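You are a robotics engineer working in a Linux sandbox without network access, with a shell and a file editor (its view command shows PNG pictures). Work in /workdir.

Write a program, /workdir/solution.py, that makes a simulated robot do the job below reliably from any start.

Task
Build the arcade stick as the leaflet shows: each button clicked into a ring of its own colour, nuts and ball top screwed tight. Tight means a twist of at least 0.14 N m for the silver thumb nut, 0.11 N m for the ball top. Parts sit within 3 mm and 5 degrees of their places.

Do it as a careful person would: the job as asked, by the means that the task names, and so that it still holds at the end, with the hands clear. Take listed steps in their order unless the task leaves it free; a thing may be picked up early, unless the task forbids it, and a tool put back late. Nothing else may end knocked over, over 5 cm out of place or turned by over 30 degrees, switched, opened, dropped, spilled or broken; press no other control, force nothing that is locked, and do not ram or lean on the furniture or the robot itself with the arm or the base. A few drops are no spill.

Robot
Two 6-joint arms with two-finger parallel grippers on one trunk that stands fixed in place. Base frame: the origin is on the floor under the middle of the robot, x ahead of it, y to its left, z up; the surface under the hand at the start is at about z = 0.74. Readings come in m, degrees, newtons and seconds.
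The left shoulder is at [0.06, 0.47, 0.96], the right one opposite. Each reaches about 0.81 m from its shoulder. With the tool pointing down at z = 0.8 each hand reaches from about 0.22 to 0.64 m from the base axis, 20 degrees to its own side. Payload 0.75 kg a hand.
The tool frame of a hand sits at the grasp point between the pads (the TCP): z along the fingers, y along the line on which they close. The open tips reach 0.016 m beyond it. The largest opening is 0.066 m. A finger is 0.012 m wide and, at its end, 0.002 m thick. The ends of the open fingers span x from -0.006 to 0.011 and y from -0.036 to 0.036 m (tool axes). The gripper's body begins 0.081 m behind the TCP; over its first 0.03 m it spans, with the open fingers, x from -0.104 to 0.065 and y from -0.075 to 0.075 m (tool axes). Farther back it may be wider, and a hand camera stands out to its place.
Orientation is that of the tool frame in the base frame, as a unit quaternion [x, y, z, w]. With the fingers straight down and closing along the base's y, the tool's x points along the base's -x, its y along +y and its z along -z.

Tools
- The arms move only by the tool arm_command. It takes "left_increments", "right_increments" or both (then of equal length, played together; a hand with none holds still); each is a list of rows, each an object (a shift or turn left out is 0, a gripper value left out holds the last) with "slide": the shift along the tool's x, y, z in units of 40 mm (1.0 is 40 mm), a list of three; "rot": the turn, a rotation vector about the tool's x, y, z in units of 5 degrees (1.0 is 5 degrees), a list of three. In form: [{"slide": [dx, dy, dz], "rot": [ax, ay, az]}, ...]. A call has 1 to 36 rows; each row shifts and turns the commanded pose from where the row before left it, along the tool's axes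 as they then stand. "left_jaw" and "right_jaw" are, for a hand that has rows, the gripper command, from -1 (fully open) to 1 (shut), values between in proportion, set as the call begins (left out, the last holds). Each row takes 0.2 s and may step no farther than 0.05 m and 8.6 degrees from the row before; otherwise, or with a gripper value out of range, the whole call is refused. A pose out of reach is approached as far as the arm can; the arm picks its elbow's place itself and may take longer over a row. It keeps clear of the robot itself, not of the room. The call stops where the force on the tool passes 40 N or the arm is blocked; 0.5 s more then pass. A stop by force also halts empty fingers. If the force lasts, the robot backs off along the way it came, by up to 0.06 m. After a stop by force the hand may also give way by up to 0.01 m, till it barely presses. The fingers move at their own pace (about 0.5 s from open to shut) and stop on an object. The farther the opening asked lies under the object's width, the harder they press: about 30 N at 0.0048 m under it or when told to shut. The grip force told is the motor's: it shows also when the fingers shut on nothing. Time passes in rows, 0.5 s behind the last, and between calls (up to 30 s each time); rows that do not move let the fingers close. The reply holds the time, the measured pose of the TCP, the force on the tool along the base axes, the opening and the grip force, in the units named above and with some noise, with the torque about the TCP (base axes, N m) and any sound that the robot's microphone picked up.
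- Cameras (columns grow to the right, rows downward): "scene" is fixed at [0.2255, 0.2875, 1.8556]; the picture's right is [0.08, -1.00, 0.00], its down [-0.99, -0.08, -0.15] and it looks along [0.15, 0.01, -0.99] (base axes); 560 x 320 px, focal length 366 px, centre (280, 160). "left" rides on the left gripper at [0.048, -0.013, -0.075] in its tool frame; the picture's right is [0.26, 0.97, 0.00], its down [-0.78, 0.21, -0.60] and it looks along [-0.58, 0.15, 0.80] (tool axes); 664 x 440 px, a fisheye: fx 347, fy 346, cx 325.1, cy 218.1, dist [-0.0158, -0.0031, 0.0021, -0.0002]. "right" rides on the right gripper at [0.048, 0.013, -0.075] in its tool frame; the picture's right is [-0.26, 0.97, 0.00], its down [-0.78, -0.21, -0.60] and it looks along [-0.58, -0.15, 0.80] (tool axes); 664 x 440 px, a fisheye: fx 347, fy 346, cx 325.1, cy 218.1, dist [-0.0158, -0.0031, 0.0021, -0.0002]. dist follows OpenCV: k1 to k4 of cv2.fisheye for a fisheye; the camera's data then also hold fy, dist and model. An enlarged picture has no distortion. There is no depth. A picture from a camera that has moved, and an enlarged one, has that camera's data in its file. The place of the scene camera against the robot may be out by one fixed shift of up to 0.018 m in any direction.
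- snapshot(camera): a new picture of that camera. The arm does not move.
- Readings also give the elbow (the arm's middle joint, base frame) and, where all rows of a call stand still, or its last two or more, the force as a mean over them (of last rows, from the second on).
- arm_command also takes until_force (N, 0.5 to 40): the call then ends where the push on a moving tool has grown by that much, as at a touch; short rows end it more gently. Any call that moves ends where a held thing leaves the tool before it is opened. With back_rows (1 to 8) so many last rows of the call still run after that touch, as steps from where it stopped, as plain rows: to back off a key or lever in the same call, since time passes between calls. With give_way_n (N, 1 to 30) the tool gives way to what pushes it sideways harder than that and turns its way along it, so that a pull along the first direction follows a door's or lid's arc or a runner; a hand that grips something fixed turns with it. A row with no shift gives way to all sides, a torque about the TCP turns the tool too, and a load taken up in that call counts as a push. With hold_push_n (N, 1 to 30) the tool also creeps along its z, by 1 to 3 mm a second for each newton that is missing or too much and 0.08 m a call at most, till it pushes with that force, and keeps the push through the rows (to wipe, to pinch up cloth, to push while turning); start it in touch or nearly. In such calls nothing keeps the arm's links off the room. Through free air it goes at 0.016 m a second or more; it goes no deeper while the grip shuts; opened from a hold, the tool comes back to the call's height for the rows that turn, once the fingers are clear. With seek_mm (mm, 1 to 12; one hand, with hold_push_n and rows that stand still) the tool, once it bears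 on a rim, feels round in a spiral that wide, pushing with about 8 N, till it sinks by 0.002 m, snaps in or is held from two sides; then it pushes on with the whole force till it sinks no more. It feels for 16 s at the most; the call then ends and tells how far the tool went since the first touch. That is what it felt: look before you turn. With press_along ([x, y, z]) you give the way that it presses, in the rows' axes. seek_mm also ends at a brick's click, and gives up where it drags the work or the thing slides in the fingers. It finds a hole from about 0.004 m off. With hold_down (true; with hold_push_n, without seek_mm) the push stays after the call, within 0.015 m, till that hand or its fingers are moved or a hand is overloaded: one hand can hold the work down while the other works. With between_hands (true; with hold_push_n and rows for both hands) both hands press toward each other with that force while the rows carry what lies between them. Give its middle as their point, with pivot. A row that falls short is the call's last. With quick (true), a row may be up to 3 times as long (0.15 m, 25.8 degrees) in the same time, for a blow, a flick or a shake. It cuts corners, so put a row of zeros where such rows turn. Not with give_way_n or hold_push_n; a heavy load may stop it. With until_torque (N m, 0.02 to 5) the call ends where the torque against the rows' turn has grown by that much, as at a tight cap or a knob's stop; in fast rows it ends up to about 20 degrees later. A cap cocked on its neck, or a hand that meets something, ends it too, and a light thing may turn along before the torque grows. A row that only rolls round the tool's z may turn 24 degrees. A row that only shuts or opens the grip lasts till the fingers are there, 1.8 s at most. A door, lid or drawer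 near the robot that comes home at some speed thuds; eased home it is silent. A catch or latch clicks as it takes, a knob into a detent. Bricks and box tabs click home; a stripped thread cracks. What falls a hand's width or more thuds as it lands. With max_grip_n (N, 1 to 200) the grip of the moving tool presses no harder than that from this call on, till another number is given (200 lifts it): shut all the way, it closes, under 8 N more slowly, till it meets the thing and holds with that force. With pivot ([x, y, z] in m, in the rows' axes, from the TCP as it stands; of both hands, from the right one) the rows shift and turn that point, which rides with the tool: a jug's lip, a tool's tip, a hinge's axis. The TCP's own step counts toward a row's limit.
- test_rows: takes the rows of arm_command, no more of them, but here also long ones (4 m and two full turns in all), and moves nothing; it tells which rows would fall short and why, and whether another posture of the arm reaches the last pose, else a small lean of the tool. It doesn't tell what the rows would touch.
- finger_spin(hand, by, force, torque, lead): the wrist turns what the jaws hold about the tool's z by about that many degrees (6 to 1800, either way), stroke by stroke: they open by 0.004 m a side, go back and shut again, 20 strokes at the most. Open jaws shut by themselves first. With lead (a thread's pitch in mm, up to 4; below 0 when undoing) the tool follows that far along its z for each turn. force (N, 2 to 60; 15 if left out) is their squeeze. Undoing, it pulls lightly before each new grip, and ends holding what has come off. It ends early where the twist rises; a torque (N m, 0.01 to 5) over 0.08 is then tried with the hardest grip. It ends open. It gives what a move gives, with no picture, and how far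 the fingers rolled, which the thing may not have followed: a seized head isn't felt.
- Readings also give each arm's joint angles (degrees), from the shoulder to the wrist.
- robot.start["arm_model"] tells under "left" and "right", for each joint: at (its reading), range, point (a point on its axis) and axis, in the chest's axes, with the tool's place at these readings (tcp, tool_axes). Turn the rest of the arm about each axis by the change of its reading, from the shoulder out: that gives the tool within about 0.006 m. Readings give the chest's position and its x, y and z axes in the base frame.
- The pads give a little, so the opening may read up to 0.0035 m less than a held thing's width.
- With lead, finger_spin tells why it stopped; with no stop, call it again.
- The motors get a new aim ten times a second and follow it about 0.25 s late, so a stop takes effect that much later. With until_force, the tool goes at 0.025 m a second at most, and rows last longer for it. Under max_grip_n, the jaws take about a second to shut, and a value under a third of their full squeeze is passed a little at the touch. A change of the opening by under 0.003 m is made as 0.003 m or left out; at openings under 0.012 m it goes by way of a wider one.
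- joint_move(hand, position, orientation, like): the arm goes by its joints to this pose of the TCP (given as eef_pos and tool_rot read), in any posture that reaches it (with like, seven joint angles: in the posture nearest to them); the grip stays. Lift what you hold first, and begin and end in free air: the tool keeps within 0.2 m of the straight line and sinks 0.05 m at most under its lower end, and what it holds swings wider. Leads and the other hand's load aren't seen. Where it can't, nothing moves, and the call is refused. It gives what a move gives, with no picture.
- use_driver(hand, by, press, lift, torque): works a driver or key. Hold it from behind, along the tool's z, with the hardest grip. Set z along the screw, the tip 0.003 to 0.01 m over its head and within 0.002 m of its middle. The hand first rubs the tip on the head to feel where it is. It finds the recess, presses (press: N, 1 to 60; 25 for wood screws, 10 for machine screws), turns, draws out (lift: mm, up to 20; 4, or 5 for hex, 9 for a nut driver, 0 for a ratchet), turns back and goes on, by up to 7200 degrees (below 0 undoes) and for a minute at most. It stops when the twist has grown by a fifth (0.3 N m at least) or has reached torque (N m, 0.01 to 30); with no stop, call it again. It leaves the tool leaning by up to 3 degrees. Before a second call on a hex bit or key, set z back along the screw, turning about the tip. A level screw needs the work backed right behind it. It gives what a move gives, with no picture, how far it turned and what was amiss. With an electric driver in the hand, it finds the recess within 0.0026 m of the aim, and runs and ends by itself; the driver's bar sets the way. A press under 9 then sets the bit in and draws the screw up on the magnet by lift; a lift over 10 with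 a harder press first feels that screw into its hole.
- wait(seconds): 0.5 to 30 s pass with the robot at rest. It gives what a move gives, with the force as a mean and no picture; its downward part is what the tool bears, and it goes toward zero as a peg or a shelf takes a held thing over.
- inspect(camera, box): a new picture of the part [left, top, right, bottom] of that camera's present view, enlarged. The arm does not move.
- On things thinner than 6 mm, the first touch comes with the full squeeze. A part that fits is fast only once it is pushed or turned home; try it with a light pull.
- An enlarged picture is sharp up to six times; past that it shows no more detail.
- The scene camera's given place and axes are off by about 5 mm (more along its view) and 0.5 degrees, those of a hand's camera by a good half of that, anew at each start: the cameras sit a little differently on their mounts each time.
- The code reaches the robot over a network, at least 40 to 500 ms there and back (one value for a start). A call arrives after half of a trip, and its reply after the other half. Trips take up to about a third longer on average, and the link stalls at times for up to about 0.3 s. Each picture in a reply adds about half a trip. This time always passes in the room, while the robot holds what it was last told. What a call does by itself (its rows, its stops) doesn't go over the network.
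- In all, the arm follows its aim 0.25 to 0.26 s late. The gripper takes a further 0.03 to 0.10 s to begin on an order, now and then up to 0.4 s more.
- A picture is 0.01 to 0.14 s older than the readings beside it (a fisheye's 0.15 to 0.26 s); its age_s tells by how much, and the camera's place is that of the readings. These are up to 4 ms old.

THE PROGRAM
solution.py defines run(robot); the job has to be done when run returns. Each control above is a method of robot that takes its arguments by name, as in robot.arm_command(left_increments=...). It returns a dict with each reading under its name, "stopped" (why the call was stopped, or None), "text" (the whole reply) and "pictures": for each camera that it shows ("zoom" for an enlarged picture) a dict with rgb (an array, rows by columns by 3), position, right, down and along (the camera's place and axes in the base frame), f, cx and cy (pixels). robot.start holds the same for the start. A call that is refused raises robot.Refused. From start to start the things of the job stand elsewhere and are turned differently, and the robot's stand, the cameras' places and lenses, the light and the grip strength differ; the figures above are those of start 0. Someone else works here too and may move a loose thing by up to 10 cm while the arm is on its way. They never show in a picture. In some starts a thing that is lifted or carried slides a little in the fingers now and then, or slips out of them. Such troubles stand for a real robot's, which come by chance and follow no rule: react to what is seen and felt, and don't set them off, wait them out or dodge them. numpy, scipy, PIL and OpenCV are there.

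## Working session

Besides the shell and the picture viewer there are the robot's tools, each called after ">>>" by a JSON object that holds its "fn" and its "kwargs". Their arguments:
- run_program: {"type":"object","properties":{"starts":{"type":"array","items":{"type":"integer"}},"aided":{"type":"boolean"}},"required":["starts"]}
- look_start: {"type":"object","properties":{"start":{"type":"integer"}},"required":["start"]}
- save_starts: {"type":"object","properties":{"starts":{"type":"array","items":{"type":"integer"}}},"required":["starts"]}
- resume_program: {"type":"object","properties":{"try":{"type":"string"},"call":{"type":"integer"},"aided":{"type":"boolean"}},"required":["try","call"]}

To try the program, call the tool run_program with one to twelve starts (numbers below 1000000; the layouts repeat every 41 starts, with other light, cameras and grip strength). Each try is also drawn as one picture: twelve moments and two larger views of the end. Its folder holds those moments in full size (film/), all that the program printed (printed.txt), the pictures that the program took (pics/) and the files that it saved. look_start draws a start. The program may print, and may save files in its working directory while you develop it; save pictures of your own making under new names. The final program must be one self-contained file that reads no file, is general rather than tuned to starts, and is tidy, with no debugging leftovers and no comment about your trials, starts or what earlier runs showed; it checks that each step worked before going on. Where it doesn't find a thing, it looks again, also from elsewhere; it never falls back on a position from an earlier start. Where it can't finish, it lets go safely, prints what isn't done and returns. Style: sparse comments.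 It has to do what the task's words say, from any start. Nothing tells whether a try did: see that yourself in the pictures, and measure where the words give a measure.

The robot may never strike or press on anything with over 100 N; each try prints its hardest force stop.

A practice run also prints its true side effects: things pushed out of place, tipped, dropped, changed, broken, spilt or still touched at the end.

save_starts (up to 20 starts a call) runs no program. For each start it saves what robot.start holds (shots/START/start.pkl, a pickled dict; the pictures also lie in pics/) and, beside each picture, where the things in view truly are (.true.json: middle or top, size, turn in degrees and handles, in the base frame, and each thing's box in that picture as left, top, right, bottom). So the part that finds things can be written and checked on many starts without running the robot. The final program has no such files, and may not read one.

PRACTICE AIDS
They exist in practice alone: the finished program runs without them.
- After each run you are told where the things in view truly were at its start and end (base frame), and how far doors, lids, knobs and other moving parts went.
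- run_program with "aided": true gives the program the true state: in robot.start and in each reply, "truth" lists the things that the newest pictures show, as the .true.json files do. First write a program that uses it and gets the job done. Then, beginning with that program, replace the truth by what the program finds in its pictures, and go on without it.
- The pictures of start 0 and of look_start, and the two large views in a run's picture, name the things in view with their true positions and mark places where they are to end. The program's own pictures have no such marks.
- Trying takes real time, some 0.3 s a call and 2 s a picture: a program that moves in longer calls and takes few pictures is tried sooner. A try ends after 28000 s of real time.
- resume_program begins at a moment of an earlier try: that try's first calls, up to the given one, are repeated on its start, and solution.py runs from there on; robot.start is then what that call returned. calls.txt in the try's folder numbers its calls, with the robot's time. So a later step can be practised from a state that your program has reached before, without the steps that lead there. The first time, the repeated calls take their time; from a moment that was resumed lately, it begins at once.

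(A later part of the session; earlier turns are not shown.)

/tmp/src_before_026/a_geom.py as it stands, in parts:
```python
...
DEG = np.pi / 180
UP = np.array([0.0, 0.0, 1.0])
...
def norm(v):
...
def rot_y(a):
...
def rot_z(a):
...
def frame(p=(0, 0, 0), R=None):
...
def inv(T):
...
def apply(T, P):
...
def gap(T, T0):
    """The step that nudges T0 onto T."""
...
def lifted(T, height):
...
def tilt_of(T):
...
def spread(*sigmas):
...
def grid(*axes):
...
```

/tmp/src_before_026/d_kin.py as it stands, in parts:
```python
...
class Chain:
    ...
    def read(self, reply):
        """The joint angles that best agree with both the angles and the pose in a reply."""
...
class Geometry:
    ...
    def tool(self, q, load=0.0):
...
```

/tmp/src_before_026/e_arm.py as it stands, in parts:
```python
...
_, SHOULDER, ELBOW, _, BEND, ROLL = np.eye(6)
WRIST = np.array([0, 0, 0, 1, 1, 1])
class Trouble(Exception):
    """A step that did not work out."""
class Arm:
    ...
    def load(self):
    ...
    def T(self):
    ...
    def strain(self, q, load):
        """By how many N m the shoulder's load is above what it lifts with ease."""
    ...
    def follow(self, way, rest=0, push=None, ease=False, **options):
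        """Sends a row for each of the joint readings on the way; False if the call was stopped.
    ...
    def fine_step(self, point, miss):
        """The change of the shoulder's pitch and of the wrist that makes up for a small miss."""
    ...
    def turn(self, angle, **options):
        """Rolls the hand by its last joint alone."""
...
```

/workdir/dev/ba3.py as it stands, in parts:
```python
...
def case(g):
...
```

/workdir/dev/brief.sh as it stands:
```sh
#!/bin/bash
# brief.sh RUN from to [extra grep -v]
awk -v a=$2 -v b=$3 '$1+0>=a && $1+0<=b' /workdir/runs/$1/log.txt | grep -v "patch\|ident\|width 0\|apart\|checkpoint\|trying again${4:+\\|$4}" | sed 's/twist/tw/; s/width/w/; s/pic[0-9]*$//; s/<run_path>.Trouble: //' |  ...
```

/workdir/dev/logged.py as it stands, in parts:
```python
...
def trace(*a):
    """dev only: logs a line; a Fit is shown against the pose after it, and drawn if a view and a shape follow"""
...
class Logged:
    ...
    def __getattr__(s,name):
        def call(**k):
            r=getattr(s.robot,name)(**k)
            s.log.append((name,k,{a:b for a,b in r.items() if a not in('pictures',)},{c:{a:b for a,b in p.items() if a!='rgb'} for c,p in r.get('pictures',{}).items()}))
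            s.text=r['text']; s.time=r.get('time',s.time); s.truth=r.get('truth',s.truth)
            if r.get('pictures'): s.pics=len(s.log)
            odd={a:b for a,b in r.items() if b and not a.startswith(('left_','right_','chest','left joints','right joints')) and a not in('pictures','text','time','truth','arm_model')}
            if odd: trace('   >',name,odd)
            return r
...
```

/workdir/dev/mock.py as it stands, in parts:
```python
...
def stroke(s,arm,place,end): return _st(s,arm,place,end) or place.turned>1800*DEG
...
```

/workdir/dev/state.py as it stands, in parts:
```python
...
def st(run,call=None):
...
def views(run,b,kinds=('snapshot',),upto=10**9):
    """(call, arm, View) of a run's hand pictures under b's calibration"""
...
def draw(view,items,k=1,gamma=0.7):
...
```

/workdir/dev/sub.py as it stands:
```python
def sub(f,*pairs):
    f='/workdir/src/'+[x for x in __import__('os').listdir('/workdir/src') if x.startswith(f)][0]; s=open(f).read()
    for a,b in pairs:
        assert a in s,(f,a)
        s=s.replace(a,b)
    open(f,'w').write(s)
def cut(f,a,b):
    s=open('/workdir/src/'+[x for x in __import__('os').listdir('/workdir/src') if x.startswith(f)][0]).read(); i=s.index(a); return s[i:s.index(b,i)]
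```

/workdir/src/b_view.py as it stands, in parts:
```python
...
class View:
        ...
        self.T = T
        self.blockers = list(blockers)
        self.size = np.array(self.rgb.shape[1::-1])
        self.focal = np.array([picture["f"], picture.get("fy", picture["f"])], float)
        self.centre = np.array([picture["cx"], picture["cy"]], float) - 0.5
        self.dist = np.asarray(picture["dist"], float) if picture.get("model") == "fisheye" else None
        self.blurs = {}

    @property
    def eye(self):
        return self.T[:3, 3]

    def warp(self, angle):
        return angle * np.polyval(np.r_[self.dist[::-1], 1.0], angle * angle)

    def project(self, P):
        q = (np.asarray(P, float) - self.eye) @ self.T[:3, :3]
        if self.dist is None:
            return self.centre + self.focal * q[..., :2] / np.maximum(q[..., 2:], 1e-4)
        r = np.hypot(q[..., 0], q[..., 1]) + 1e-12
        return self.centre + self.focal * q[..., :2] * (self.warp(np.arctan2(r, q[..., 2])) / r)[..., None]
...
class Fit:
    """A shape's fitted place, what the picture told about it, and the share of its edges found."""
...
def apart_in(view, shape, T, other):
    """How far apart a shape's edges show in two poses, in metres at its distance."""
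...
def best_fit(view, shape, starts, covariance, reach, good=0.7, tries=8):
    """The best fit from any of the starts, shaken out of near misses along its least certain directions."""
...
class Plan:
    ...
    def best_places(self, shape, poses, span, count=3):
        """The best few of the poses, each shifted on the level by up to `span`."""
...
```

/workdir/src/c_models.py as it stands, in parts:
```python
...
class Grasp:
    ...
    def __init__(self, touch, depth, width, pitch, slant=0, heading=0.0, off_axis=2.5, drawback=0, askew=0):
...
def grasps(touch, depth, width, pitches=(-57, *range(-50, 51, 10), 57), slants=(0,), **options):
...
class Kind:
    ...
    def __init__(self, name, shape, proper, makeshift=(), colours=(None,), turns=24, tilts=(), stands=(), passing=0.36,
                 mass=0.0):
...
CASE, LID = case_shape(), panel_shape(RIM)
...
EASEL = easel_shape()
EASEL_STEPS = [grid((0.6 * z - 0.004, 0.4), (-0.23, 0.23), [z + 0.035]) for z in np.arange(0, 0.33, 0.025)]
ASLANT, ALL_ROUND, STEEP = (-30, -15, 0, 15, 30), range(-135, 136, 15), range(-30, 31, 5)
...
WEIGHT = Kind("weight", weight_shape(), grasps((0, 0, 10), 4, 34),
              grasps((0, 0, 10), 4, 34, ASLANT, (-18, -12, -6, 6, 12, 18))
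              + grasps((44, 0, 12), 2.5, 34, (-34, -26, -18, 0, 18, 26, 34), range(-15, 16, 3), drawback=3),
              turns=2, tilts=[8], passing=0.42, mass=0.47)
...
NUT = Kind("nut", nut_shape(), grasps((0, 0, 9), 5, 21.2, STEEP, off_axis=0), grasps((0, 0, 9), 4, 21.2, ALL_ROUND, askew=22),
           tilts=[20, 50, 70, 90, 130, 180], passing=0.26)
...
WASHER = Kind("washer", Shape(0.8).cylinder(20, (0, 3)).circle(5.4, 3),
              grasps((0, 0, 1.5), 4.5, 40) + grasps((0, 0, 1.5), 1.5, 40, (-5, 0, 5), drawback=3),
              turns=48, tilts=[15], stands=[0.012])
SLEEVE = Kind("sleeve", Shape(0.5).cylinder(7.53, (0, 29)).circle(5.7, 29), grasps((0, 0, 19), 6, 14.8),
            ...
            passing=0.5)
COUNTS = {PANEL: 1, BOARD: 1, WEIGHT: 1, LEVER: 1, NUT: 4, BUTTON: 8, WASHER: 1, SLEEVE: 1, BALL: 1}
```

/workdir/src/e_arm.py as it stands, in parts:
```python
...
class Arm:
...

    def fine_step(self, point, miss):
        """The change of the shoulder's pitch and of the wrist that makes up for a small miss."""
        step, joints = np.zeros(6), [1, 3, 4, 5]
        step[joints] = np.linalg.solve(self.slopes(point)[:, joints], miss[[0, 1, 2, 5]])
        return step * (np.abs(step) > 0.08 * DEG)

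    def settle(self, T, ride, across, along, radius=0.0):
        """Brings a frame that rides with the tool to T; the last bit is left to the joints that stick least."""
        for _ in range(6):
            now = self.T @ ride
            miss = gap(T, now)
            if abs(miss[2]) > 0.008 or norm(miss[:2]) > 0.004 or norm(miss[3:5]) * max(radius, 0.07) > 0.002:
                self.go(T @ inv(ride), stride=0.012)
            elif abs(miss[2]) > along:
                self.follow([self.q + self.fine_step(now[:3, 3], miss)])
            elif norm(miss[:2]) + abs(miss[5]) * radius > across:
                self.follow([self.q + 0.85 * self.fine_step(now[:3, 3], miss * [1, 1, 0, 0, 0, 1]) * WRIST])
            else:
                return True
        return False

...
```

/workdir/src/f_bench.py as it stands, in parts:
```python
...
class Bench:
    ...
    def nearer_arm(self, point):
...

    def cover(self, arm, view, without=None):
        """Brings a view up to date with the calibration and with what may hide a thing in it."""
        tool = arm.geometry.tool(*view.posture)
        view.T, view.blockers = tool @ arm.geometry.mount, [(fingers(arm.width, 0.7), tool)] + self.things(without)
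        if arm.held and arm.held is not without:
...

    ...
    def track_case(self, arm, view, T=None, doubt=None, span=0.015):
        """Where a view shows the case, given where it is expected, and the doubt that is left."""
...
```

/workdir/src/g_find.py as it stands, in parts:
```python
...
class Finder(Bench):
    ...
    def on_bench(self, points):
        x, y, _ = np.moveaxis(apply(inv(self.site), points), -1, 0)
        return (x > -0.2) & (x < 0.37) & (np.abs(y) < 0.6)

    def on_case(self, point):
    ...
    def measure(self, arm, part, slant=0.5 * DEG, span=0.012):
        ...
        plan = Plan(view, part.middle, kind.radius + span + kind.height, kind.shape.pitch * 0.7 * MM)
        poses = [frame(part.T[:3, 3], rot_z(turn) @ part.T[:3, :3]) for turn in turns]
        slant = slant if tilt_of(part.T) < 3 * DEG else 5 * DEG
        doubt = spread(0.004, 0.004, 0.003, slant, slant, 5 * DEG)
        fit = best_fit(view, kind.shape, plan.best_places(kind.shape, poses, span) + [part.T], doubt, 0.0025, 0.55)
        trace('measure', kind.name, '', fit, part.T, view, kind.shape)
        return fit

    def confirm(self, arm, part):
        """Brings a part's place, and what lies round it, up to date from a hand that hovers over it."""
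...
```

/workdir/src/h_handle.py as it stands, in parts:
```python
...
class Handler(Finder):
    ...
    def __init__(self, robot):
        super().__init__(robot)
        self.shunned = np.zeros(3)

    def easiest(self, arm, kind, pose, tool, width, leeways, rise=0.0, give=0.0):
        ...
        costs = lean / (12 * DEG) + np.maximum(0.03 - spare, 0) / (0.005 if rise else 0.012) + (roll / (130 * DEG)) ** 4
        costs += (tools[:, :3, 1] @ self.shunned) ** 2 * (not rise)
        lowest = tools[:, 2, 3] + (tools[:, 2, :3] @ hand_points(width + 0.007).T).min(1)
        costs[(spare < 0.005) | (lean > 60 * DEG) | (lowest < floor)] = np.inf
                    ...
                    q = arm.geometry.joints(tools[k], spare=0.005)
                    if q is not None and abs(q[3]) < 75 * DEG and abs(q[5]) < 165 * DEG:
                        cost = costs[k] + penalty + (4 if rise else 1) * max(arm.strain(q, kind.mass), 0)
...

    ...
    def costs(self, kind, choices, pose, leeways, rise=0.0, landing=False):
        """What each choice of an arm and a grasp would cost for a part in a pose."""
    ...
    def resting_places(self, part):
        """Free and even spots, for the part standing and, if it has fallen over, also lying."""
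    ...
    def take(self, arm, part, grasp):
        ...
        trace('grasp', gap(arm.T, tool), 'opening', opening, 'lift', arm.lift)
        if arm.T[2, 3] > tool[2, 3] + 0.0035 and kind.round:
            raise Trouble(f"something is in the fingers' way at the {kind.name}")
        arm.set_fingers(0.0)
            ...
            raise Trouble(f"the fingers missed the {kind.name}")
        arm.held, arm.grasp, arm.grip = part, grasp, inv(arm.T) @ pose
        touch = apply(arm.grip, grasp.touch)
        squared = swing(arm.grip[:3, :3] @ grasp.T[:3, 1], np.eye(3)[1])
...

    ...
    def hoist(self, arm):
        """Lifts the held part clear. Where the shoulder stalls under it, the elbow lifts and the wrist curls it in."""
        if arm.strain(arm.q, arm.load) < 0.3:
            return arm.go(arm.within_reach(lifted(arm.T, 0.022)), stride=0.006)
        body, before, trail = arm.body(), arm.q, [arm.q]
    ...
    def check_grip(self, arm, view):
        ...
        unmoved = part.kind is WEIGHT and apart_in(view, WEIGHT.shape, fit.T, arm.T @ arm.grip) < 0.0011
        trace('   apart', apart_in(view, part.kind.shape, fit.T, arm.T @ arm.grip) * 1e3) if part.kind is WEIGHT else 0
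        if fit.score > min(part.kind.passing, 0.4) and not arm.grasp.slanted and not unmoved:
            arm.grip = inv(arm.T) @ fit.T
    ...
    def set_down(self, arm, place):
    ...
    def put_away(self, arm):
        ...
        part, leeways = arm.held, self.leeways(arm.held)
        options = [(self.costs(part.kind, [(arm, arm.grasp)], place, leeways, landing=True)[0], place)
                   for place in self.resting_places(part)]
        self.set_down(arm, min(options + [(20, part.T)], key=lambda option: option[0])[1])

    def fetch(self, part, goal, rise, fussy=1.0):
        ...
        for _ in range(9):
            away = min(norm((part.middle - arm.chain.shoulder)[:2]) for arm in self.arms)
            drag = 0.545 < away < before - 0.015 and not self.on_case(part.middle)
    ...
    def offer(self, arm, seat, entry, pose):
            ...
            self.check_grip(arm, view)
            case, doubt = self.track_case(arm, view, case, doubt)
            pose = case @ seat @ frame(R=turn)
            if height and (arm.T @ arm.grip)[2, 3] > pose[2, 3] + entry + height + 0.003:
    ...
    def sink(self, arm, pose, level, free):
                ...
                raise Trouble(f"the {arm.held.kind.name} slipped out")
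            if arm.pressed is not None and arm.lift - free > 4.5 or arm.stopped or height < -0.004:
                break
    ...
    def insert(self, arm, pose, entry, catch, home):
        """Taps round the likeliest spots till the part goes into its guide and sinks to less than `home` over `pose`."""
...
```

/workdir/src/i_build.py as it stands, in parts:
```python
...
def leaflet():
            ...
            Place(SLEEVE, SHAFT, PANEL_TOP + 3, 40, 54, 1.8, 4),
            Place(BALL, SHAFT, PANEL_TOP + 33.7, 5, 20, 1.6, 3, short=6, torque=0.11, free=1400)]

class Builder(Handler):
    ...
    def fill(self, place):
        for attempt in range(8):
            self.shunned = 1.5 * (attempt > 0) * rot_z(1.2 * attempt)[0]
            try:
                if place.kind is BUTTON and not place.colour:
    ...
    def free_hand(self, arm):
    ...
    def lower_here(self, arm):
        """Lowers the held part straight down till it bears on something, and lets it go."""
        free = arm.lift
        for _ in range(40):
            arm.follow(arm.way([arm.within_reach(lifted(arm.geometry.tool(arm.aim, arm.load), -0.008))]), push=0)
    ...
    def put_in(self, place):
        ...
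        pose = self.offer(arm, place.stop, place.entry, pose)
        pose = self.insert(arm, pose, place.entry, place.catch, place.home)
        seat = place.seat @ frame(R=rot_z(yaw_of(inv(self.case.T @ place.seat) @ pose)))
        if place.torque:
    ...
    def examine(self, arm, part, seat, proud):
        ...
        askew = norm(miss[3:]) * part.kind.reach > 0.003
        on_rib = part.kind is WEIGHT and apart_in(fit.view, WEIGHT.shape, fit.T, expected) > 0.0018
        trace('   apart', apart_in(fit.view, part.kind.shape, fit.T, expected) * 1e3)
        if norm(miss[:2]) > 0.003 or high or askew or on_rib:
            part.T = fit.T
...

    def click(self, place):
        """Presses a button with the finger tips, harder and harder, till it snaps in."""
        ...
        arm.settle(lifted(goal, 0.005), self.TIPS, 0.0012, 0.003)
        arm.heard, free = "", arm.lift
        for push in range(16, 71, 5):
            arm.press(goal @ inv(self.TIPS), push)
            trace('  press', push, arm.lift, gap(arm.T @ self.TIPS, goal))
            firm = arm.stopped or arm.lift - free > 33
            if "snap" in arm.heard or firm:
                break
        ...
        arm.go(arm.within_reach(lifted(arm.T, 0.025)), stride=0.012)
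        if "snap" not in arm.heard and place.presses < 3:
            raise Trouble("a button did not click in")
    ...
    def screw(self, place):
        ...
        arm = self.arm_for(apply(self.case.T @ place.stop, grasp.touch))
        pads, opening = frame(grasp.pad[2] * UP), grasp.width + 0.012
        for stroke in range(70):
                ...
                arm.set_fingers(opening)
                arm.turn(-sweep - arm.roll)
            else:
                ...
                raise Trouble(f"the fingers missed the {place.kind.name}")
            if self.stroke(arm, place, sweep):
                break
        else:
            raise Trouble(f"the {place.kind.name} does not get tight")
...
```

```bash
cd /workdir; grep -n "out of reach" -v runs/026_start14/log.txt | sed 's/^[0-9]*://' > /tmp/l14; mkdir -p runs/tmp14; cp /tmp/l14 runs/tmp14/log.txt; dev/brief.sh tmp14 622 830 "track\|survey\|>" | head -60; rm -r runs/tmp14
```

```text
622  grip nut 0.50/216 [-0.6 0.2 -0.5 -0.1 -0.1 -0. ]
624  grip nut 0.40/221 [ 0.1 -0.1 0.1 0.1 0.5 -0.1]
630  route nut right [ 0. 60. 0.] [0.275 0.011 0.749] [ 0.274 -0.068 0.739] relay 105 10.53
632  measure nut 0.46/203 [-0.2 -0. 0.7 0.7 -0. -0. ]
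641  grasp [ 2.7 1.9 3.4 0.5 -0.4 -0.2] opening 0.0332 lift 9.5
644  grip nut 0.64/175 [ 0. 0.3 0.3 2. 0. -0.2]
646  grip nut 0.59/175 [ 0.1 0. 0.2 -0.5 -0.4 -0.1]
657  route nut right [0. 0. 0.] [ 0.272 -0.063 0.739] [ 0.371 -0.043 0.809] 0.03811
659  measure nut 0.04/203 [-10.6 4.4 -0.8 0. 0. 0. ]
672  route nut right [0. 0. 0.] [ 0.38 -0.248 0.748] [ 0.371 -0.043 0.809] 0.01274
674  measure nut 0.45/208 [ 0.3 -0.7 -0.2 -0.1 0.1 0. ]
680  grasp [ 0.7 0.6 -0.7 -0. 0.1 0.3] opening 0.0332 lift 0.1
683  grip nut 0.57/180 [ 0.2 0.2 -1.3 -0.2 0.7 -0. ]
685  grip nut 0.56/181 [ 0.2 0.1 -0.4 0. -0. -0. ]
686  grip nut 0.56/177 [ 0. 0. -0. -0. -0.1 -0. ]
688  grip nut 0.56/182 [-0.1 -0. 0.1 -0.1 0.2 -0. ]
691  tap [-0. -0.] [-0.2271 -0.3095]
    7 sinks -> [ 0.9 -0.7 -1.3 -0.1  0.1 -0.1] 6.7
    1 turns -> 165 tw 0.056 lag 0.20 drift 0.5 z 14.1 w 20.0 lift 13.5
704  measure nut 0.46/201 [ 1.1 -0.9 -0.4 0.1 -0. 0. ]
    53 turns -> 2167 tw 0.228 lag 1.69 drift 2.9 z 9.6 w 20.3 lift 4.5
805  measure nut 0.37/204 [ 0.9 -1.1 0.3 -0.2 -0. -0. ]
805  ===== the nut at (66, -116) mm in the case
805  route nut right [ 0. -60. 0.] [ 0.253 -0.058 0.751] [ 0.401 -0.13 0.747] relay 105 15.22
807  measure nut 0.52/252 [-0.2 0.8 -0.2 0.3 0.4 0.1]
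821  grasp [-1.2 9.1 16.5 1.3 -0.2 -0.1] opening 0.0332 lift 3.9
828  route nut right [ 0. -60. 0.] [ 0.253 -0.057 0.75 ] [ 0.346 -0.081 0.747] relay 105 15.45
```

```bash
cd /workdir; for s in 2 12 13 18; do echo == $s; grep "route nut\|route button" runs/026_start$s/log.txt | grep -v "\[0. 0. 0.\] .* [0-9.]*$" | grep nut | cut -c1-130; done; for s in 1 2 8; do echo == $s; grep "route button" runs/026_start$s/log.txt | grep relay | cut -c1-130; done
```

```text
== 2
 262  354s route nut left [ 0. -5.  0.] [0.514 0.076 0.745] [0.376 0.395 0.808] 2.26
 386  502s route nut right [ 0. -5.  0.] [ 0.557 -0.127  0.746] [0.276 0.053 0.738] relay 49 4.618
 404  532s route nut left [0. 0. 0.] [0.277 0.053 0.738] [0.508 0.395 0.808] 9.132e-06
 533  686s route nut right [ 0. 45.  0.] [ 0.297 -0.018  0.749] [ 0.268 -0.055  0.738] relay 105 7.04
 553  718s route nut left [0. 0. 0.] [ 0.271 -0.051  0.738] [0.375 0.164 0.808] 8.358e-06
 699  898s route nut left [0. 0. 0.] [ 0.276 -0.019  0.738] [0.508 0.162 0.808] 9.318e-06
== 12
 310  492s route nut left [0. 0. 0.] [ 0.274 -0.006  0.739] [0.37  0.194 0.809] 5.524e-06
 459  719s route nut left [0. 0. 0.] [ 0.272 -0.004  0.739] [0.503 0.193 0.809] 4.567e-06
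 721 1111s route nut right [  0. -15.   0.] [ 0.507 -0.344  0.749] [ 0.503 -0.041  0.809] 4.995
== 13
 485  599s route nut right [  0. -10.   0.] [ 0.581 -0.163  0.748] [ 0.282 -0.038  0.739] relay 49 4.683
 503  630s route nut left [0. 0. 0.] [ 0.282 -0.037  0.739] [0.38  0.195 0.809] 8.372e-06
 655  815s route nut left [0. 0. 0.] [ 0.281 -0.015  0.739] [0.512 0.197 0.809] 3.295e-06
 931 1138s route nut right [  0. -75.   0.] [ 0.277 -0.103  0.754] [ 0.41  -0.146  0.747] relay 105 16.78
 950 1170s route nut right [  0. -20.   0.] [ 0.41  -0.15   0.747] [ 0.513 -0.034  0.809] 6.669
 993 1223s route nut right [  0. -15.   0.] [ 0.513 -0.035  0.801] [ 0.514 -0.035  0.809] 8.359
 996 1226s route nut right [ 0. 25.  0.] [ 0.512 -0.036  0.8  ] [ 0.514 -0.035  0.809] 12.6
1038 1278s route nut right [ 0. 90.  0.] [ 0.53  -0.032  0.822] [0.287 0.003 0.75 ] relay 105 26.06
1056 1311s route nut right [ 0. 60.  0.] [0.286 0.002 0.75 ] [ 0.418 -0.23   0.747] relay 105 17.2
1077 1343s route nut right [  0. -20.   0.] [ 0.42  -0.228  0.747] [ 0.515 -0.035  0.809] 6.674
== 18
 297  468s route nut left [  0. -15.   0.] [0.556 0.072 0.747] [0.423 0.395 0.808] 5.498
 455  680s route nut left [0. 0. 0.] [0.326 0.018 0.738] [0.555 0.394 0.808] 1.393e-05
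 626  906s route nut left [0. 0. 0.] [0.318 0.041 0.738] [0.424 0.162 0.808] 4.497e-06
 764 1084s route nut right [ 0. 45.  0.] [ 0.578 -0.165  0.751] [0.318 0.005 0.738] relay 105 12.17
 782 1121s route nut left [ 0. -5.  0.] [0.315 0.006 0.738] [0.558 0.162 0.808] 1.667
== 1
 941 1314s route button right [ 0. 60.  0.] [ 0.357 -0.129  0.749] [ 0.323 -0.003  0.744] relay 105 9.875
1029 1448s route button left [ 0. 90.  0.] [0.296 0.07  0.748] [0.341 0.023 0.76 ] relay 105 13.76
== 2
 944 1180s route button right [0. 0. 0.] [ 0.502 -0.095  0.742] [ 0.268 -0.055  0.738] relay 49 3.492
 998 1252s route button right [0. 0. 0.] [ 0.344 -0.108  0.743] [ 0.268 -0.055  0.738] relay 49 3.008
1016 1279s route button right [ 0. 45.  0.] [ 0.459 -0.175  0.752] [ 0.268 -0.043  0.738] relay 105 9.995
1074 1360s route button right [0. 0. 0.] [ 0.327 -0.093  0.745] [ 0.276 -0.043  0.738] relay 49 3.146
== 8
 859 1183s route button right [0. 0. 0.] [ 0.351 -0.133  0.744] [ 0.276 -0.041  0.747] relay 49 3.044
 919 1268s route button right [0. 0. 0.] [ 0.355 -0.186  0.744] [ 0.276 -0.041  0.747] relay 49 3.022
1003 1386s route button right [0. 0. 0.] [ 0.426 -0.233  0.744] [ 0.276 -0.041  0.747] relay 49 3.018
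1061 1468s route button right [0. 0. 0.] [ 0.287 -0.256  0.746] [ 0.276 -0.041  0.747] relay 49 3.024
```

```bash
cd /workdir; grep -a "easel" runs/026_start18/log.txt | cut -c1-140; cat > /tmp/a.py <<'E'
exec(open('/workdir/dev/state.py').read())
run='026_start18'; b=st(run,203); ims=[]
for c,a,v in views(run,b,upto=207):
    if c in (206,): ims.append(draw(v,[(EASEL,b.site@b.easels[0]),(CASE,b.case.T)]))
cv2.imwrite('pics/v.png',np.hstack(ims)[...,::-1])
E
python3 /tmp/a.py
```

```text
  40   69s easel sides 58 0.98/112 [26.  73.6 -2.2 -0.1 -1.  -3.3] pic40
```

View /workdir/pics/v.png

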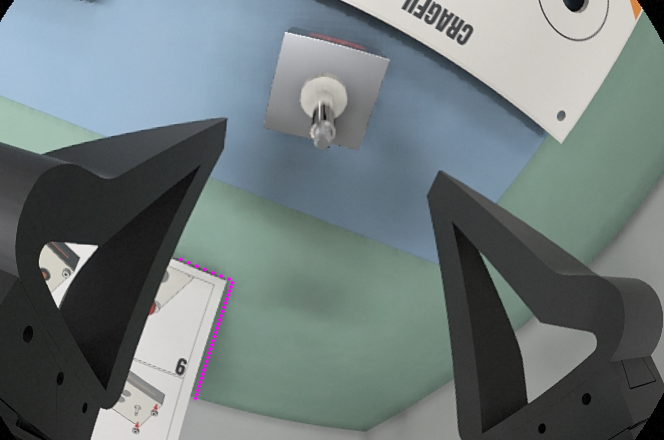

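```bash
cd /workdir; for r in runs/025_* runs/026_*; do awk -v r=${r#runs/} '/===== the ball/{on=1} on&&/measure ball/&&!g{m=$0} on&&/ grasp /{if(!g){sub(/.*top/,"",m); sub(/pic.*/,"",m); ms=m}; g=1} on&&/grip ball/&&!t{s=$0; sub(/.*\[/,"",s); split(s,a," "); z=z" "a[3]; sc=$6; sub(/\/.*/,"",sc); scs=scs" "sc} on&&/ tap /{t++; if(t>1) h=h" |"} on&&/ sink /&&t<4{s=$0; sub(/.*\[/,"",s); split(s,a," "); last=a[3]"/"$NF; if($NF>2.5) h=h" "last} on&&/  turn /{if(!done) print r, "gripz" z, "sc" scs, "h" h, "taps",t; done=1}' $r/log.txt | cut -c1-170; done
```

```text
025_start12 gripz -2.9 2. -1.7 -1.1 -0.3 -0.2 sc 0.60 0.58 0.60 0.47 0.43 0.55 h 1./3.1 1.4/3.6 1.2/11.7 taps 1
025_start17 gripz -2.2 0.8 -1.4 -1.9 -2.2 -1.5 sc 0.71 0.57 0.36 0.40 0.41 0.46 h 2.6/4.8 taps 1
025_start5 gripz -2.2 0.2 -1.8 -0.1 0. -0.1 sc 0.65 0.71 0.63 0.68 0.67 0.65 h 1.8/4.2 1.4/16.7 taps 1
025_start6 gripz -2.4 -2.1 -2. -1.8 -0. 0.1 sc 0.69 0.66 0.43 0.52 0.55 0.53 h 1.7/3.6 2./2.6 1.7/16.4 taps 1
025_start8 gripz -2.7 2. -1.4 0.6 0. -0. sc 0.58 0.59 0.50 0.51 0.51 0.58 h 1.6/4.7 taps 1
026_start1 gripz -0.2 0.1 -3.1 -0.6 -0.1 -0.1 sc 0.66 0.59 0.44 0.41 0.39 0.42 h -0.6/8.8 taps 1
026_start11 gripz -1.6 -0.5 -3.1 0.9 0. -0. sc 0.53 0.70 0.44 0.56 0.57 0.59 h -1.3/11 taps 1
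026_start12 gripz -4.1 1. -1.5 -1.4 -0. -0.1 sc 0.55 0.56 0.44 0.49 0.47 0.47 h -1.5/10.4 taps 1
026_start13 gripz -3.2 1. -2.9 0.8 0.1 0.2 sc 0.66 0.67 0.63 0.43 0.43 0.54 h 2.7/3.6 2.5/4.6 taps 1
026_start2 gripz -1.7 0.2 -2.8 0.8 0. 0. sc 0.75 0.72 0.54 0.59 0.58 0.62 h -0.5/4.4 -0.7/14.8 taps 1
026_start3 gripz -3.9 1.3 -3.4 0.6 0.7 0.3 sc 0.56 0.61 0.47 0.43 0.52 0.59 h 0.2/8.2 taps 1
026_start8 gripz -2.4 0.8 -2. -0.2 -0.1 2.1 sc 0.66 0.70 0.42 0.37 0.35 0.54 h 1.6/2.8 -0.9/8.1 taps 1
```

```bash
cd /workdir; grep -a -B7 -A3 "TROUBLE.*stopped on its way" runs/026_start2/log.txt | cut -c1-210; echo; grep -a -B8 "TROUBLE.*fingers missed" runs/026_start11/log.txt | cut -c1-150
```

```text
 998 1252s route button right [0. 0. 0.] [ 0.344 -0.108  0.743] [ 0.268 -0.055  0.738] relay 49 3.008
1001 1258s measure button 0.72/246 [ 1.3  1.2  2.9  0.2 -0.2  0. ] pic1001
1005 1262s grasp [ 0.4  0.3 -0.3  0.2 -0.2  0. ] opening 0.045 lift 0.8
1006 1264s width 0.0316
1008 1266s grip button 0.57/228 [ 0.2  0.3 -0.2  0.4  1.  -0. ] pic1008
1009 1268s    > arm_command {'stopped': 'stopped in row 9 (right hand): the held thing left the tool; the commanded pose is now the measured one', 'stopped in row 9 (right hand)': 'the held thing left the tool;
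the right arm was stopped on its way: stopped in row 9 (right hand): the held thing left the tool; the commanded pose is now the measured one; trying again
1009 1268s TROUBLE <run_path>.Trouble: the right arm was stopped on its way: stopped in row 9 (right hand): the held thing left the tool; the commanded pose is now the measured one
1016 1279s track left 0.77/758 [ 0.   0.3  0.1  0.   0.  -0.1] pic1016
1016 1279s route button right [ 0. 45.  0.] [ 0.459 -0.175  0.752] [ 0.268 -0.043  0.738] relay 105 9.995
1019 1289s measure button 0.57/262 [-0.4  1.3 -0.  -0.5 -0.  -0. ] pic1019

1024 1465s   turn 1852 twist 0.058 lag 0.39 drift 1.1 z 8.9 width 20.9 lift 8.2
1025 1466s   turn 1868 twist 0.129 lag 0.81 drift 1.4 z 8.4 width 21.1 lift 5.7
1026 1467s   turn 1884 twist 0.184 lag 1.30 drift 1.8 z 8.4 width 21.6 lift 3.2
1027 1468s   turn 1888 twist 0.151 lag 1.33 drift 1.8 z 8.6 width 21.6 lift 2.2
1028 1469s   turn 1892 twist 0.145 lag 0.91 drift 1.9 z 8.5 width 21.8 lift 8.3
1029 1470s   turn 1896 twist 0.134 lag 1.13 drift 2.0 z 8.9 width 21.8 lift 5.0
1033 1475s track left 0.58/282 [ 0.2 -0.7  1.4 -0.  -0.   0. ] pic1033
the fingers missed the nut; trying again
1040 1484s TROUBLE <run_path>.Trouble: the fingers missed the nut
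```

```bash
cd /workdir; awk '$1+0>=1040 && $1+0<=1100' runs/026_start11/log.txt | grep -v "trying\|apart" | cut -c1-110 | awk 'NR<5||NR%2==0' | head -24; python3 - <<'E'
import pickle,numpy as np
L=pickle.load(open('/workdir/runs/026_start11/log.pkl','rb'))
for i in range(1029,1041):
    n,k,r,p=L[i]
    if 'right_eef_pos' in r:
        h='left' if 'left_increments' in k else 'right'
        print(i+1,h,np.round(r[h+'_eef_pos'],4),r[h+'_gripper_width'],np.round(r[h+'_wrist_force']),r[h+'_joint angles'][-3:])
E
```

```text
1040 1484s TROUBLE <run_path>.Trouble: the fingers missed the nut
1046 1492s track left 0.74/899 [ 1.2 -1.5  0.9 -0.  -0.  -0.5] pic1046
1048 1495s track left 0.79/442 [ 0.1  0.3  0.5  0.   0.  -0.1] pic1048
1055 1504s   turn 1912 twist 0.004 lag 0.29 drift 0.3 z 11.2 width 20.7 lift 2.2
1057 1506s   turn 1944 twist -0.027 lag 0.48 drift 0.7 z 10.1 width 19.8 lift 2.0
1059 1508s   turn 1976 twist 0.099 lag 0.99 drift 0.5 z 9.2 width 20.5 lift 1.1
1064 1514s track left 0.58/271 [ 0.   0.2  0.2  0.  -0.   0.1] pic1064
1073 1525s   turn 2019 twist 0.002 lag 0.62 drift 1.6 z 11.9 width 21.1 lift 1.3
1075 1527s   turn 2051 twist 0.131 lag 1.21 drift 2.7 z 10.6 width 21.1 lift 1.2
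1077 1529s   turn 2079 twist 0.120 lag 0.70 drift 2.8 z 9.6 width 21.8 lift 7.7
1083 1537s   turn 2095 twist 0.001 lag 0.19 drift 0.4 z 11.1 width 20.7 lift 12.3
1085 1539s   turn 2127 twist -0.004 lag -0.11 drift 0.6 z 9.6 width 20.0 lift 12.2
1087 1542s   turn 2159 twist 0.096 lag 1.06 drift 0.8 z 8.5 width 20.5 lift 5.3
1092 1547s track left 0.57/275 [ 0.  -0.3  0.2  0.  -0.   0. ] pic1092
1098 1555s   turn 2201 twist -0.002 lag 0.07 drift 1.2 z 10.7 width 21.1 lift 4.7
1100 1557s   turn 2233 twist 0.117 lag 0.86 drift 1.5 z 8.6 width 20.5 lift 9.5
1030 left [0.5024 0.0092 0.8249] 0.0218 [ 0. -2. -1.] [1.1, 70.0, -44.0]
1031 left [0.5024 0.0099 0.8259] 0.0328 [-1.  0.  0.] [1.0, 70.3, -43.9]
1032 left [0.5029 0.009  0.8294] 0.0328 [ 1. -2.  1.] [1.3, 70.6, 45.1]
1034 left [0.5035 0.007  0.8276] 0.0328 [ 2. -2.  0.] [1.6, 69.7, 46.2]
1035 left [0.5006 0.0089 0.826 ] 0.0328 [ 3. -4. -0.] [1.9, 70.5, 46.3]
1036 left [0.5035 0.0054 0.834 ] 0.0328 [ 3. -3.  0.] [2.0, 69.8, 46.3]
1037 left [0.5016 0.0072 0.8279] 0.0328 [-2.  2.  1.] [2.0, 69.7, 46.3]
1038 left [0.5032 0.0078 0.8306] 0.0328 [-1.  0. -1.] [1.6, 70.1, 46.3]
1039 left [0.5029 0.0052 0.8335] 0.0328 [-1.  1. -1.] [2.1, 70.1, 46.3]
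1040 left [0.5108 0.0098 0.8377] 0.0 [ 5. -4.  1.] [1.6, 70.1, 46.6]
1041 left [0.5072 0.0072 0.8364] 0.0 [-1.  3.  2.] [1.8, 69.7, 46.6]
```

```bash
cd /workdir; cat dev/turns.py | head -20; for s in 11 3 12 18; do python3 dev/turns.py 026_start$s nut | cut -c1-200; done
```

```text
"""turns.py RUN [kind]: one line per screwed part"""
import sys,re,glob
for d in sorted(glob.glob('/workdir/runs/'+sys.argv[1]+'*')):
    for sec in open(d+'/log.txt').read().split('=====')[1:]:
        if not re.match(' the (%s)'%(sys.argv[2] if len(sys.argv)>2 else 'nut|ball'),sec): continue
        T=[l.split() for l in sec.split('\n') if '  turn ' in l]
        if not T: continue
        sinks=re.findall(r'sink \[.*?\]',sec); ms=re.findall(r'measure \D*(\S+ \[.*?\])',sec)
        h=re.split(r'[\s\[\]]+',sinks[-1])[3] if sinks else ''
        print(d.split('/')[-1],sec[5:8],'taps',sec.count(' tap '),'h',h,'deg',T[-1][3],'strokes',sec.count(' track ')-5,'tw',' '.join(t[5][1:5] if t[5][0]=='0' else t[5][:4] for t in T[-7:]),'z',T[-1][11],'w',T[-1][13],'|',ms[-1][:28],'TROUBLE'*('TROUBLE' in sec))
026_start11 nut taps 1 h -0.9 deg 2153 strokes 8 tw .040 -0.0 .039 .127 .167 .187 .258 z 8.7 w 20.0 | 0.45/201 [-0.4 -0.1  1.7 -0. TROUBLE
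026_start11 nut taps 1 h -1.3 deg 2204 strokes 7 tw .068 .059 .011 .063 .133 .192 .251 z 9.6 w 20.0 | 0.49/201 [-1.   0.6  0.6 -0. 
026_start11 nut taps 1 h -1.5 deg 2163 strokes 7 tw .016 .040 .076 .053 .175 .216 .231 z 7.0 w 20.7 | 0.39/208 [-0.4  0.4  0.3 -0. 
026_start11 nut taps 1 h -1.5 deg 2249 strokes 26 tw .096 .102 .019 -0.0 .066 .117 .412 z 8.1 w 20.9 | 0.49/202 [-0.5  1.6  0.6  0. TROUBLE
026_start3 nut taps 1 h -1. deg 2160 strokes 7 tw .050 .020 .000 -0.0 .060 .271 .291 z 9.8 w 20.2 | 0.43/206 [-1.   0.4  0.8 -0. 
026_start3 nut taps 2 h -1.2 deg 2176 strokes 8 tw .029 .030 .060 .051 .020 .201 .281 z 10.1 w 20.2 | 0.46/200 [-1.5  0.5  1.  -0. 
026_start3 nut taps 1 h -1.7 deg 2181 strokes 7 tw .020 .008 .029 .005 .058 .209 .295 z 10.5 w 20.0 | 0.39/204 [-1.   0.6  0.3 -0. 
026_start3 nut taps 2 h -1. deg 2142 strokes 7 tw .078 .048 .014 .131 .167 .236 .233 z 11.8 w 20.2 | 0.37/206 [-1.2  0.8  0.2 -0. 
026_start12 nut taps 1 h -1.2 deg 2153 strokes 7 tw .008 -0.0 .007 .068 .057 .194 .227 z 9.6 w 20.1 | 0.46/202 [-1.   0.6  0.7 -0. 
026_start12 nut taps 1 h -1.6 deg 2159 strokes 7 tw .019 .027 .029 .028 .096 .261 .304 z 11.1 w 20.1 | 0.42/197 [-1.1  0.8  0.  -0. 
026_start12 nut taps 1 h -1.7 deg 2158 strokes 7 tw .029 .079 .013 .137 .191 .220 .243 z 10.5 w 20.1 | 0.43/199 [-0.7  0.6  0.3 -0. 
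026_start12 nut taps 1 h -1.1 deg 2152 strokes 7 tw .033 -0.0 .118 .148 .177 .201 .256 z 11.9 w 20.1 | 0.39/205 [-1.   0.9  0.2 -0. 
026_start18 nut taps 1 h -0.7 deg 2163 strokes 7 tw .056 .055 .046 .143 .160 .219 .302 z 8.6 w 19.9 | 0.45/200 [-0.9  0.9  0.2  0. 
026_start18 nut taps 3 h -0.5 deg 2182 strokes 7 tw .019 .071 .052 .013 .182 .232 .201 z 8.5 w 19.9 | 0.44/205 [-1.4  0.5  0.8 -0. 
026_start18 nut taps 2 h -1. deg 2186 strokes 7 tw .001 .001 -0.0 -0.0 .089 .270 .289 z 9.5 w 19.9 | 0.39/208 [-0.6  1.   0.5  0. 
026_start18 nut taps 1 h -0.5 deg 2176 strokes 7 tw .009 .041 .020 .024 .008 .199 .219 z 10.2 w 21.0 | 0.46/206 [-0.9  1.1  0.6  0. 
```

```bash
cd /workdir; cp -r src /tmp/src_026
python3 - <<'E'
exec(open('/workdir/dev/sub.py').read())
# models
sub('c_',("[grid((0.6 * z - 0.004, 0.4), (-0.23, 0.23), [z + 0.035]) for z in np.arange(0, 0.33, 0.025)]",
          "[grid((0.6 * z - 0.002, 0.4), (-0.222, 0.222), [z + 0.013]) for z in np.arange(0, 0.33, 0.01)]"),
 ("""(-5, 0, 5), drawback=3),
              turns=48,""","""(-5, 0, 5), drawback=3),
              grasps((0, 0, 1.5), 1.4, 40, (-40, -30, -20, -12), off_axis=7.1, drawback=5), turns=48,"""),
 ("COUNTS = {","OVERTURNED = frame([0, 0, 0.0183], rot_y(np.pi))\nCOUNTS = {"))
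# arm
sub('e_',('''    def fine_step(self, point, miss):
        """The change of the shoulder's pitch and of the wrist that makes up for a small miss."""
        step, joints = np.zeros(6), [1, 3, 4, 5]''','''    def fine_step(self, point, miss, lifter=SHOULDER):
        """The change of the shoulder's pitch, or of the elbow, and of the wrist that makes up for a small miss."""
        step, joints = np.zeros(6), lifter + WRIST > 0'''),
 ("        for _ in range(6):\n            now = self.T @ ride","        for attempt in range(8):\n            now = self.T @ ride"),
 ("elif abs(miss[2]) > along:","elif abs(miss[2]) > along * max(1, 0.4 + 0.3 * attempt):"),
 ('''    @property
    def roll(self):''','''    def pull_up(self, height):
        """Lifts the tool dead straight, by the elbow and the wrist."""
        start = self.T
        for _ in range(12):
            risen = self.T[2, 3] - start[2, 3]
            if risen > height or self.q[2] < 18 * DEG:
                break
            self.follow([self.q + self.fine_step(self.T[:3, 3], gap(lifted(start, risen + 0.005), self.T), ELBOW)])

    @property
    def roll(self):'''))
# finder
sub('g_',('''        return (x > -0.2) & (x < 0.37) & (np.abs(y) < 0.6)
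''','''        free = (x > -0.2) & (x < 0.37) & (np.abs(y) < 0.6)
        for easel in self.easels:
            x, y, _ = np.moveaxis(apply(inv(self.site @ easel), points), -1, 0)
            free &= (x < -0.005) | (np.abs(y) > 0.22)
        return free
'''),
 (cut('g_',"        poses = [frame(part.T[:3, 3], rot_z(turn) @ part.T[:3, :3]) for turn in turns]","        trace('measure'"),
 '''        slant = slant if tilt_of(part.T) < 3 * DEG else 5 * DEG
        doubt, fit = spread(0.004, 0.004, 0.003, slant, slant, 5 * DEG), None
        for guess in [part.T] + [part.T @ OVERTURNED] * (kind is NUT and not self.on_case(part.middle)):
            poses = [frame(guess[:3, 3], rot_z(turn) @ guess[:3, :3]) for turn in turns]
            rival = best_fit(view, kind.shape, plan.best_places(kind.shape, poses, span) + [guess], doubt, 0.0025, 0.55)
            fit = rival if fit is None or rival.score > fit.score + 0.03 else fit
'''))
# handler
sub('h_',("self.shunned = np.zeros(3)","self.failed_grasps = []"),
 ("        costs += (tools[:, :3, 1] @ self.shunned) ** 2 * (not rise)\n",
  """        for failed in map(inv, self.failed_grasps):
            apart = failed @ tools
            costs += 4 * (np.linalg.norm(apart[:, :3, 3], axis=1) < 0.012) * (apart[:, 1, 1] ** 2 * apart[:, 2, 2] ** 6 > 0.85)
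"""),
 ("if q is not None and abs(q[3]) < 75 * DEG and abs(q[5]) < 165 * DEG:","if q is not None and q[0] < 69 * DEG and abs(q[3]) < 75 * DEG and abs(q[5]) < 165 * DEG:"),
 ("""        if arm.T[2, 3] > tool[2, 3] + 0.0035 and kind.round:
""","""        self.failed_grasps.append(tool)
        if arm.T[2, 3] > tool[2, 3] + 0.0035 and kind.round:
"""),
 ("        arm.held, arm.grasp, arm.grip = part, grasp, inv(arm.T) @ pose\n","        self.failed_grasps.pop()\n        arm.held, arm.grasp, arm.grip = part, grasp, inv(arm.T) @ pose\n"),
 ("""        if arm.strain(arm.q, arm.load) < 0.3:
""","""        if arm.held.kind.stands:
            return arm.pull_up(0.02)
        if arm.strain(arm.q, arm.load) < 0.3:
"""),
 (cut('h_',"        options = [(self.costs(part.kind, [(arm, arm.grasp)]","        self.set_down(arm, min(options"),
 """        options = [(self.costs(part.kind, [(arm, arm.grasp)], place, leeways, landing=True)[0]
                    + 50 * max(self.away(place[:3, 3]) - 0.55, 0), place) for place in self.resting_places(part)]
"""),
 ("away = min(norm((part.middle - arm.chain.shoulder)[:2]) for arm in self.arms)","away = self.away(part.middle)"),
 ("            case, doubt = self.track_case(arm, view, case, doubt)\n","            if doubt is None or arm.held.kind is not WEIGHT:\n                case, doubt = self.track_case(arm, view, case, doubt)\n"),
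 ("arm.lift - free > 4.5 or","arm.lift - free > 7 or"))
sub('f_',('''    def cover(self, arm, view''','''    def away(self, point):
        return norm((point - self.nearer_arm(point).chain.shoulder)[:2])

    def cover(self, arm, view'''))
# builder
sub('i_',("PANEL_TOP + 33.7, 5, 20, 1.6, 3, short=6","PANEL_TOP + 33.7, 3, 20, 1.6, 0.9, short=6"),
 ("""        for attempt in range(8):
            self.shunned = 1.5 * (attempt > 0) * rot_z(1.2 * attempt)[0]
""","""        self.failed_grasps = []
        for _ in range(8):
"""),
 ("""        pose = self.insert(arm, pose, place.entry, place.catch, place.home)
""","""        for each in self.arms:
            each.heard = ""
        pose = self.insert(arm, pose, place.entry, place.catch, place.home)
        if part.kind is NUT and (arm.T @ arm.grip)[2, 3] < pose[2, 3] - 0.0035:
            self.free_hand(arm)
            part.T = part.T @ OVERTURNED
            raise Trouble("a nut is upside down")
"""),
 ("""        arm.heard, free = "", arm.lift
""","""        free = arm.lift
"""),
 ("""            firm = arm.stopped or arm.lift - free > 33
            if "snap" in arm.heard or firm:""","""            firm = arm.stopped or arm.lift - free > 33
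            if self.snapped or firm:"""),
 ("""if "snap" not in arm.heard and place.presses < 3:""","""if not self.snapped and place.presses < 3:"""),
 ("    def click(self, place):","""    @property
    def snapped(self):
        return any("snap" in arm.heard for arm in self.arms)

    def click(self, place):"""),
 ("arm.turn(-sweep - arm.roll)","arm.turn(-sweep - arm.roll, rest=2)"),
 ("""        on_rib = part.kind is WEIGHT and apart_in(fit.view, WEIGHT.shape, fit.T, expected) > 0.0018
        trace('   apart', apart_in(fit.view, part.kind.shape, fit.T, expected) * 1e3)
""","""        ends = apply(inv(expected) @ fit.T, [[-0.055, 0, 0], [0.055, 0, 0]])
        on_rib = part.kind is WEIGHT and np.max(np.abs(ends[:, 0]) + 0.3 * ends[:, 2]) > 0.0577
"""),
 ("pads, opening = frame(grasp.pad[2] * UP), grasp.width + 0.012","pads, opening, tight = frame(grasp.pad[2] * UP), grasp.width + 0.012, False"),
 ("""            if self.stroke(arm, place, sweep):
                break
""","""            # A leaning hand may bind on the part, so it has to meet the twist twice in a row.
            tight, before = self.stroke(arm, place, sweep), tight
            if tight and (before or sweep > 90 * DEG):
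                break
"""))
sub('h_',("        trace('   apart', apart_in(view, part.kind.shape, fit.T, arm.T @ arm.grip) * 1e3) if part.kind is WEIGHT else 0\n",""))
E
sed -i "s/not in('pictures','text','time','truth','arm_model')/not in('pictures','text','time','truth','arm_model','stops so far') and not a.startswith('stopped in')/" dev/logged.py
grep -n "\.view\b" src/*.py | cut -c1-140; cat src/b_view.py | sed -n 215,300p
```

```text
src/b_view.py:236:        self.view, self.T, self.score, self.count = view, T, score, count
src/b_view.py:310:        self.view, self.grain = view, grain
src/b_view.py:322:        rays = P - self.view.eye
src/b_view.py:323:        return self.view.eye + rays * (self.origin[2] - self.view.eye[2]) / np.minimum(rays[:, 2:], -0.01)
src/b_view.py:343:        samples = shape.outline(apply(inv(T), self.view.eye))
src/g_find.py:74:        level, eye = self.ground - self.MAT * table[seen], plan.view.eye
src/g_find.py:109:            part = self.find_panel(arm, plan.view, ground) if PANEL in kinds else self.identify(arm, kinds, ground)
            for side in (-1, 1) if abs(cosine) < 0.9 else ():
                out = rot_z(side * np.arccos(cosine)) @ unit(flat)
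                points = at + out * radius + np.outer(z[0] + share * (z[1] - z[0]), UP)
                parts.append(np.c_[points, np.tile([*UP, *out, 0], (count, 1))])
        for radius, at in self.balls:
            towards, sine = unit(eye - at), radius / norm(eye - at)
            out = ring(round(2 * np.pi * radius / MM / self.pitch)) @ swing(UP, towards).T
            points = at + radius * (sine * towards + np.sqrt(1 - sine ** 2) * out)
            parts.append(np.c_[points, np.cross(towards, out), out, np.zeros(len(out))])
        samples = np.vstack(parts)
        samples = samples[~self.hides(eye, samples[:, :3])]
        if not len(self.grooves):
            return samples
        cells = np.round(unit(samples[:, :3] - eye) @ swing(UP, -unit(eye))[:, :2] * norm(eye) / (self.pitch * MM))
        return samples[np.unique(cells @ [1, 4096], return_index=True)[1]]


class Fit:
    """A shape's fitted place, what the picture told about it, and the share of its edges found."""

    def __init__(self, view, T, information=None, score=0.0, count=0):
        self.view, self.T, self.score, self.count = view, T, score, count
        self.information = np.zeros((6, 6)) if information is None else information


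def visible_edges(view, shape, T):
    samples = shape.outline(apply(inv(T), view.eye))
    samples = samples[view.sees(apply(T, samples[:, :3]))]
    P = apply(T, samples[:, :3])
    uv = view.project(P)
    tangent = view.project(P + 1e-4 * samples[:, 3:6] @ T[:3, :3].T) - uv
    normal = unit(tangent[:, ::-1] * [1, -1])
    outward = np.sum((view.project(P + 1e-4 * samples[:, 6:9] @ T[:3, :3].T) - uv) * normal, 1)
    return samples[:, :3], uv, normal, samples[:, 9] * np.sign(outward)


def apart_in(view, shape, T, other):
    """How far apart a shape's edges show in two poses, in metres at its distance."""
    points, uv, normal, _ = visible_edges(view, shape, T)
    moves = np.abs(np.sum((view.project(apply(other, points)) - uv) * normal, 1))
    return np.percentile(np.r_[moves, 0], 90) / view.scale(T[:3, 3])


def fit_shape(view, shape, T, covariance, reach, prior=None):
    """Moves a shape from T onto the picture's edges, searching `reach` metres to either side."""
    prior = T if prior is None else prior
    stiffness = np.linalg.inv(covariance)
    scale = view.scale(T[:3, 3])
    noise = max(0.6, 0.12 * MM * scale)
    reach, finest = reach * scale, 4 * noise
    reaches = [max(reach * 0.6 ** k, finest) for k in range(max(0, int(np.log(reach / finest) / 0.51)) + 3)]
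    for reach in reaches:
        points, uv, normal, polarity = visible_edges(view, shape, T)
        if len(points) < 8:
            return Fit(view, T)
        offsets, contrast = view.edges_across(uv, normal, reach, polarity)
        trust = np.clip((contrast - 0.06) / 0.35, 0, 1) * (0.5 + 0.5 * contrast / (contrast.max(1, keepdims=True) + 1e-6))
        rows = np.arange(len(points))
        for width in (0.6 * reach, 0.4 * reach, 0.3 * reach):
            P = apply(T, points)
            now = view.project(P)
            misses = offsets - np.sum((now - uv) * normal, 1)[:, None]
            weights = trust / (1 + (misses / width) ** 2) ** 2
            pick = weights.argmax(1)
            miss, weight = misses[rows, pick], weights[rows, pick]
            slope = np.stack([np.sum((view.project(P + 1e-5 * e) - now) * normal, 1) for e in np.eye(3)], 1) / 1e-5
            J = np.c_[slope, np.cross(P - T[:3, 3], slope)]
            weighted = J.T * weight / (width ** 2 * max(1.0, len(points) / 60))
            information = weighted @ J
            T = nudged(T, np.linalg.solve(information + stiffness, weighted @ miss - stiffness @ gap(T, prior)))
    return Fit(view, T, information, float(weight.mean()), len(points))


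def best_fit(view, shape, starts, covariance, reach, good=0.7, tries=8):
    """The best fit from any of the starts, shaken out of near misses along its least certain directions."""
    def merit(fit):
        return fit.score * np.sqrt(fit.count)

    best, prior = max(((fit_shape(view, shape, T, covariance, reach), T) for T in starts), key=lambda f: merit(f[0]))
    random, points = np.random.default_rng(0), shape.samples[::7, :3]
    for _ in range(tries if len(points) else 0):
        if best.score > good or not best.count:
            break
        step = np.linalg.cholesky(np.linalg.inv(best.information + np.linalg.inv(covariance))) @ random.normal(size=6)
        moves = view.project(apply(nudged(best.T, step), points)) - view.project(apply(best.T, points))
        size = np.sqrt(np.mean(moves ** 2) * 2) / view.scale(best.T[:3, 3])
```

```bash
cd /workdir; grep -c "pull_up\|OVERTURNED\|failed_grasps" src/*.py | tr '\n' ' '; grep -n "Fit(" src/*.py | cut -c1-120
python3 - <<'E'
exec(open('/workdir/dev/sub.py').read())
sub('b_',("def __init__(self, view, T, information=None, score=0.0, count=0):\n        self.view, self.T, self.score, self.count = view, T, score, count","def __init__(self, T, information=None, score=0.0, count=0):\n        self.T, self.score, self.count = T, score, count"),("Fit(view, T","Fit(T"))
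E
grep -n "Fit(" src/*.py dev/*.py /tmp/dbg.py | cut -c1-140
```

```text
src/a_geom.py:0 src/b_view.py:0 src/c_models.py:1 src/d_kin.py:0 src/e_arm.py:1 src/f_bench.py:0 src/g_find.py:1 src/h_handle.py:5 src/i_build.py:2 src/z_main.py:0 src/b_view.py:269:            return Fit(view, T)
src/b_view.py:285:    return Fit(view, T, information, float(weight.mean()), len(points))
src/b_view.py:269:            return Fit(T)
src/b_view.py:285:    return Fit(T, information, float(weight.mean()), len(points))
dev/mock.py:27:def fit_shape(view,shape,T,cov,reach,prior=None): return Fit(view,T,np.diag([1e8]*3+[1e6]*3),.9,300)
```

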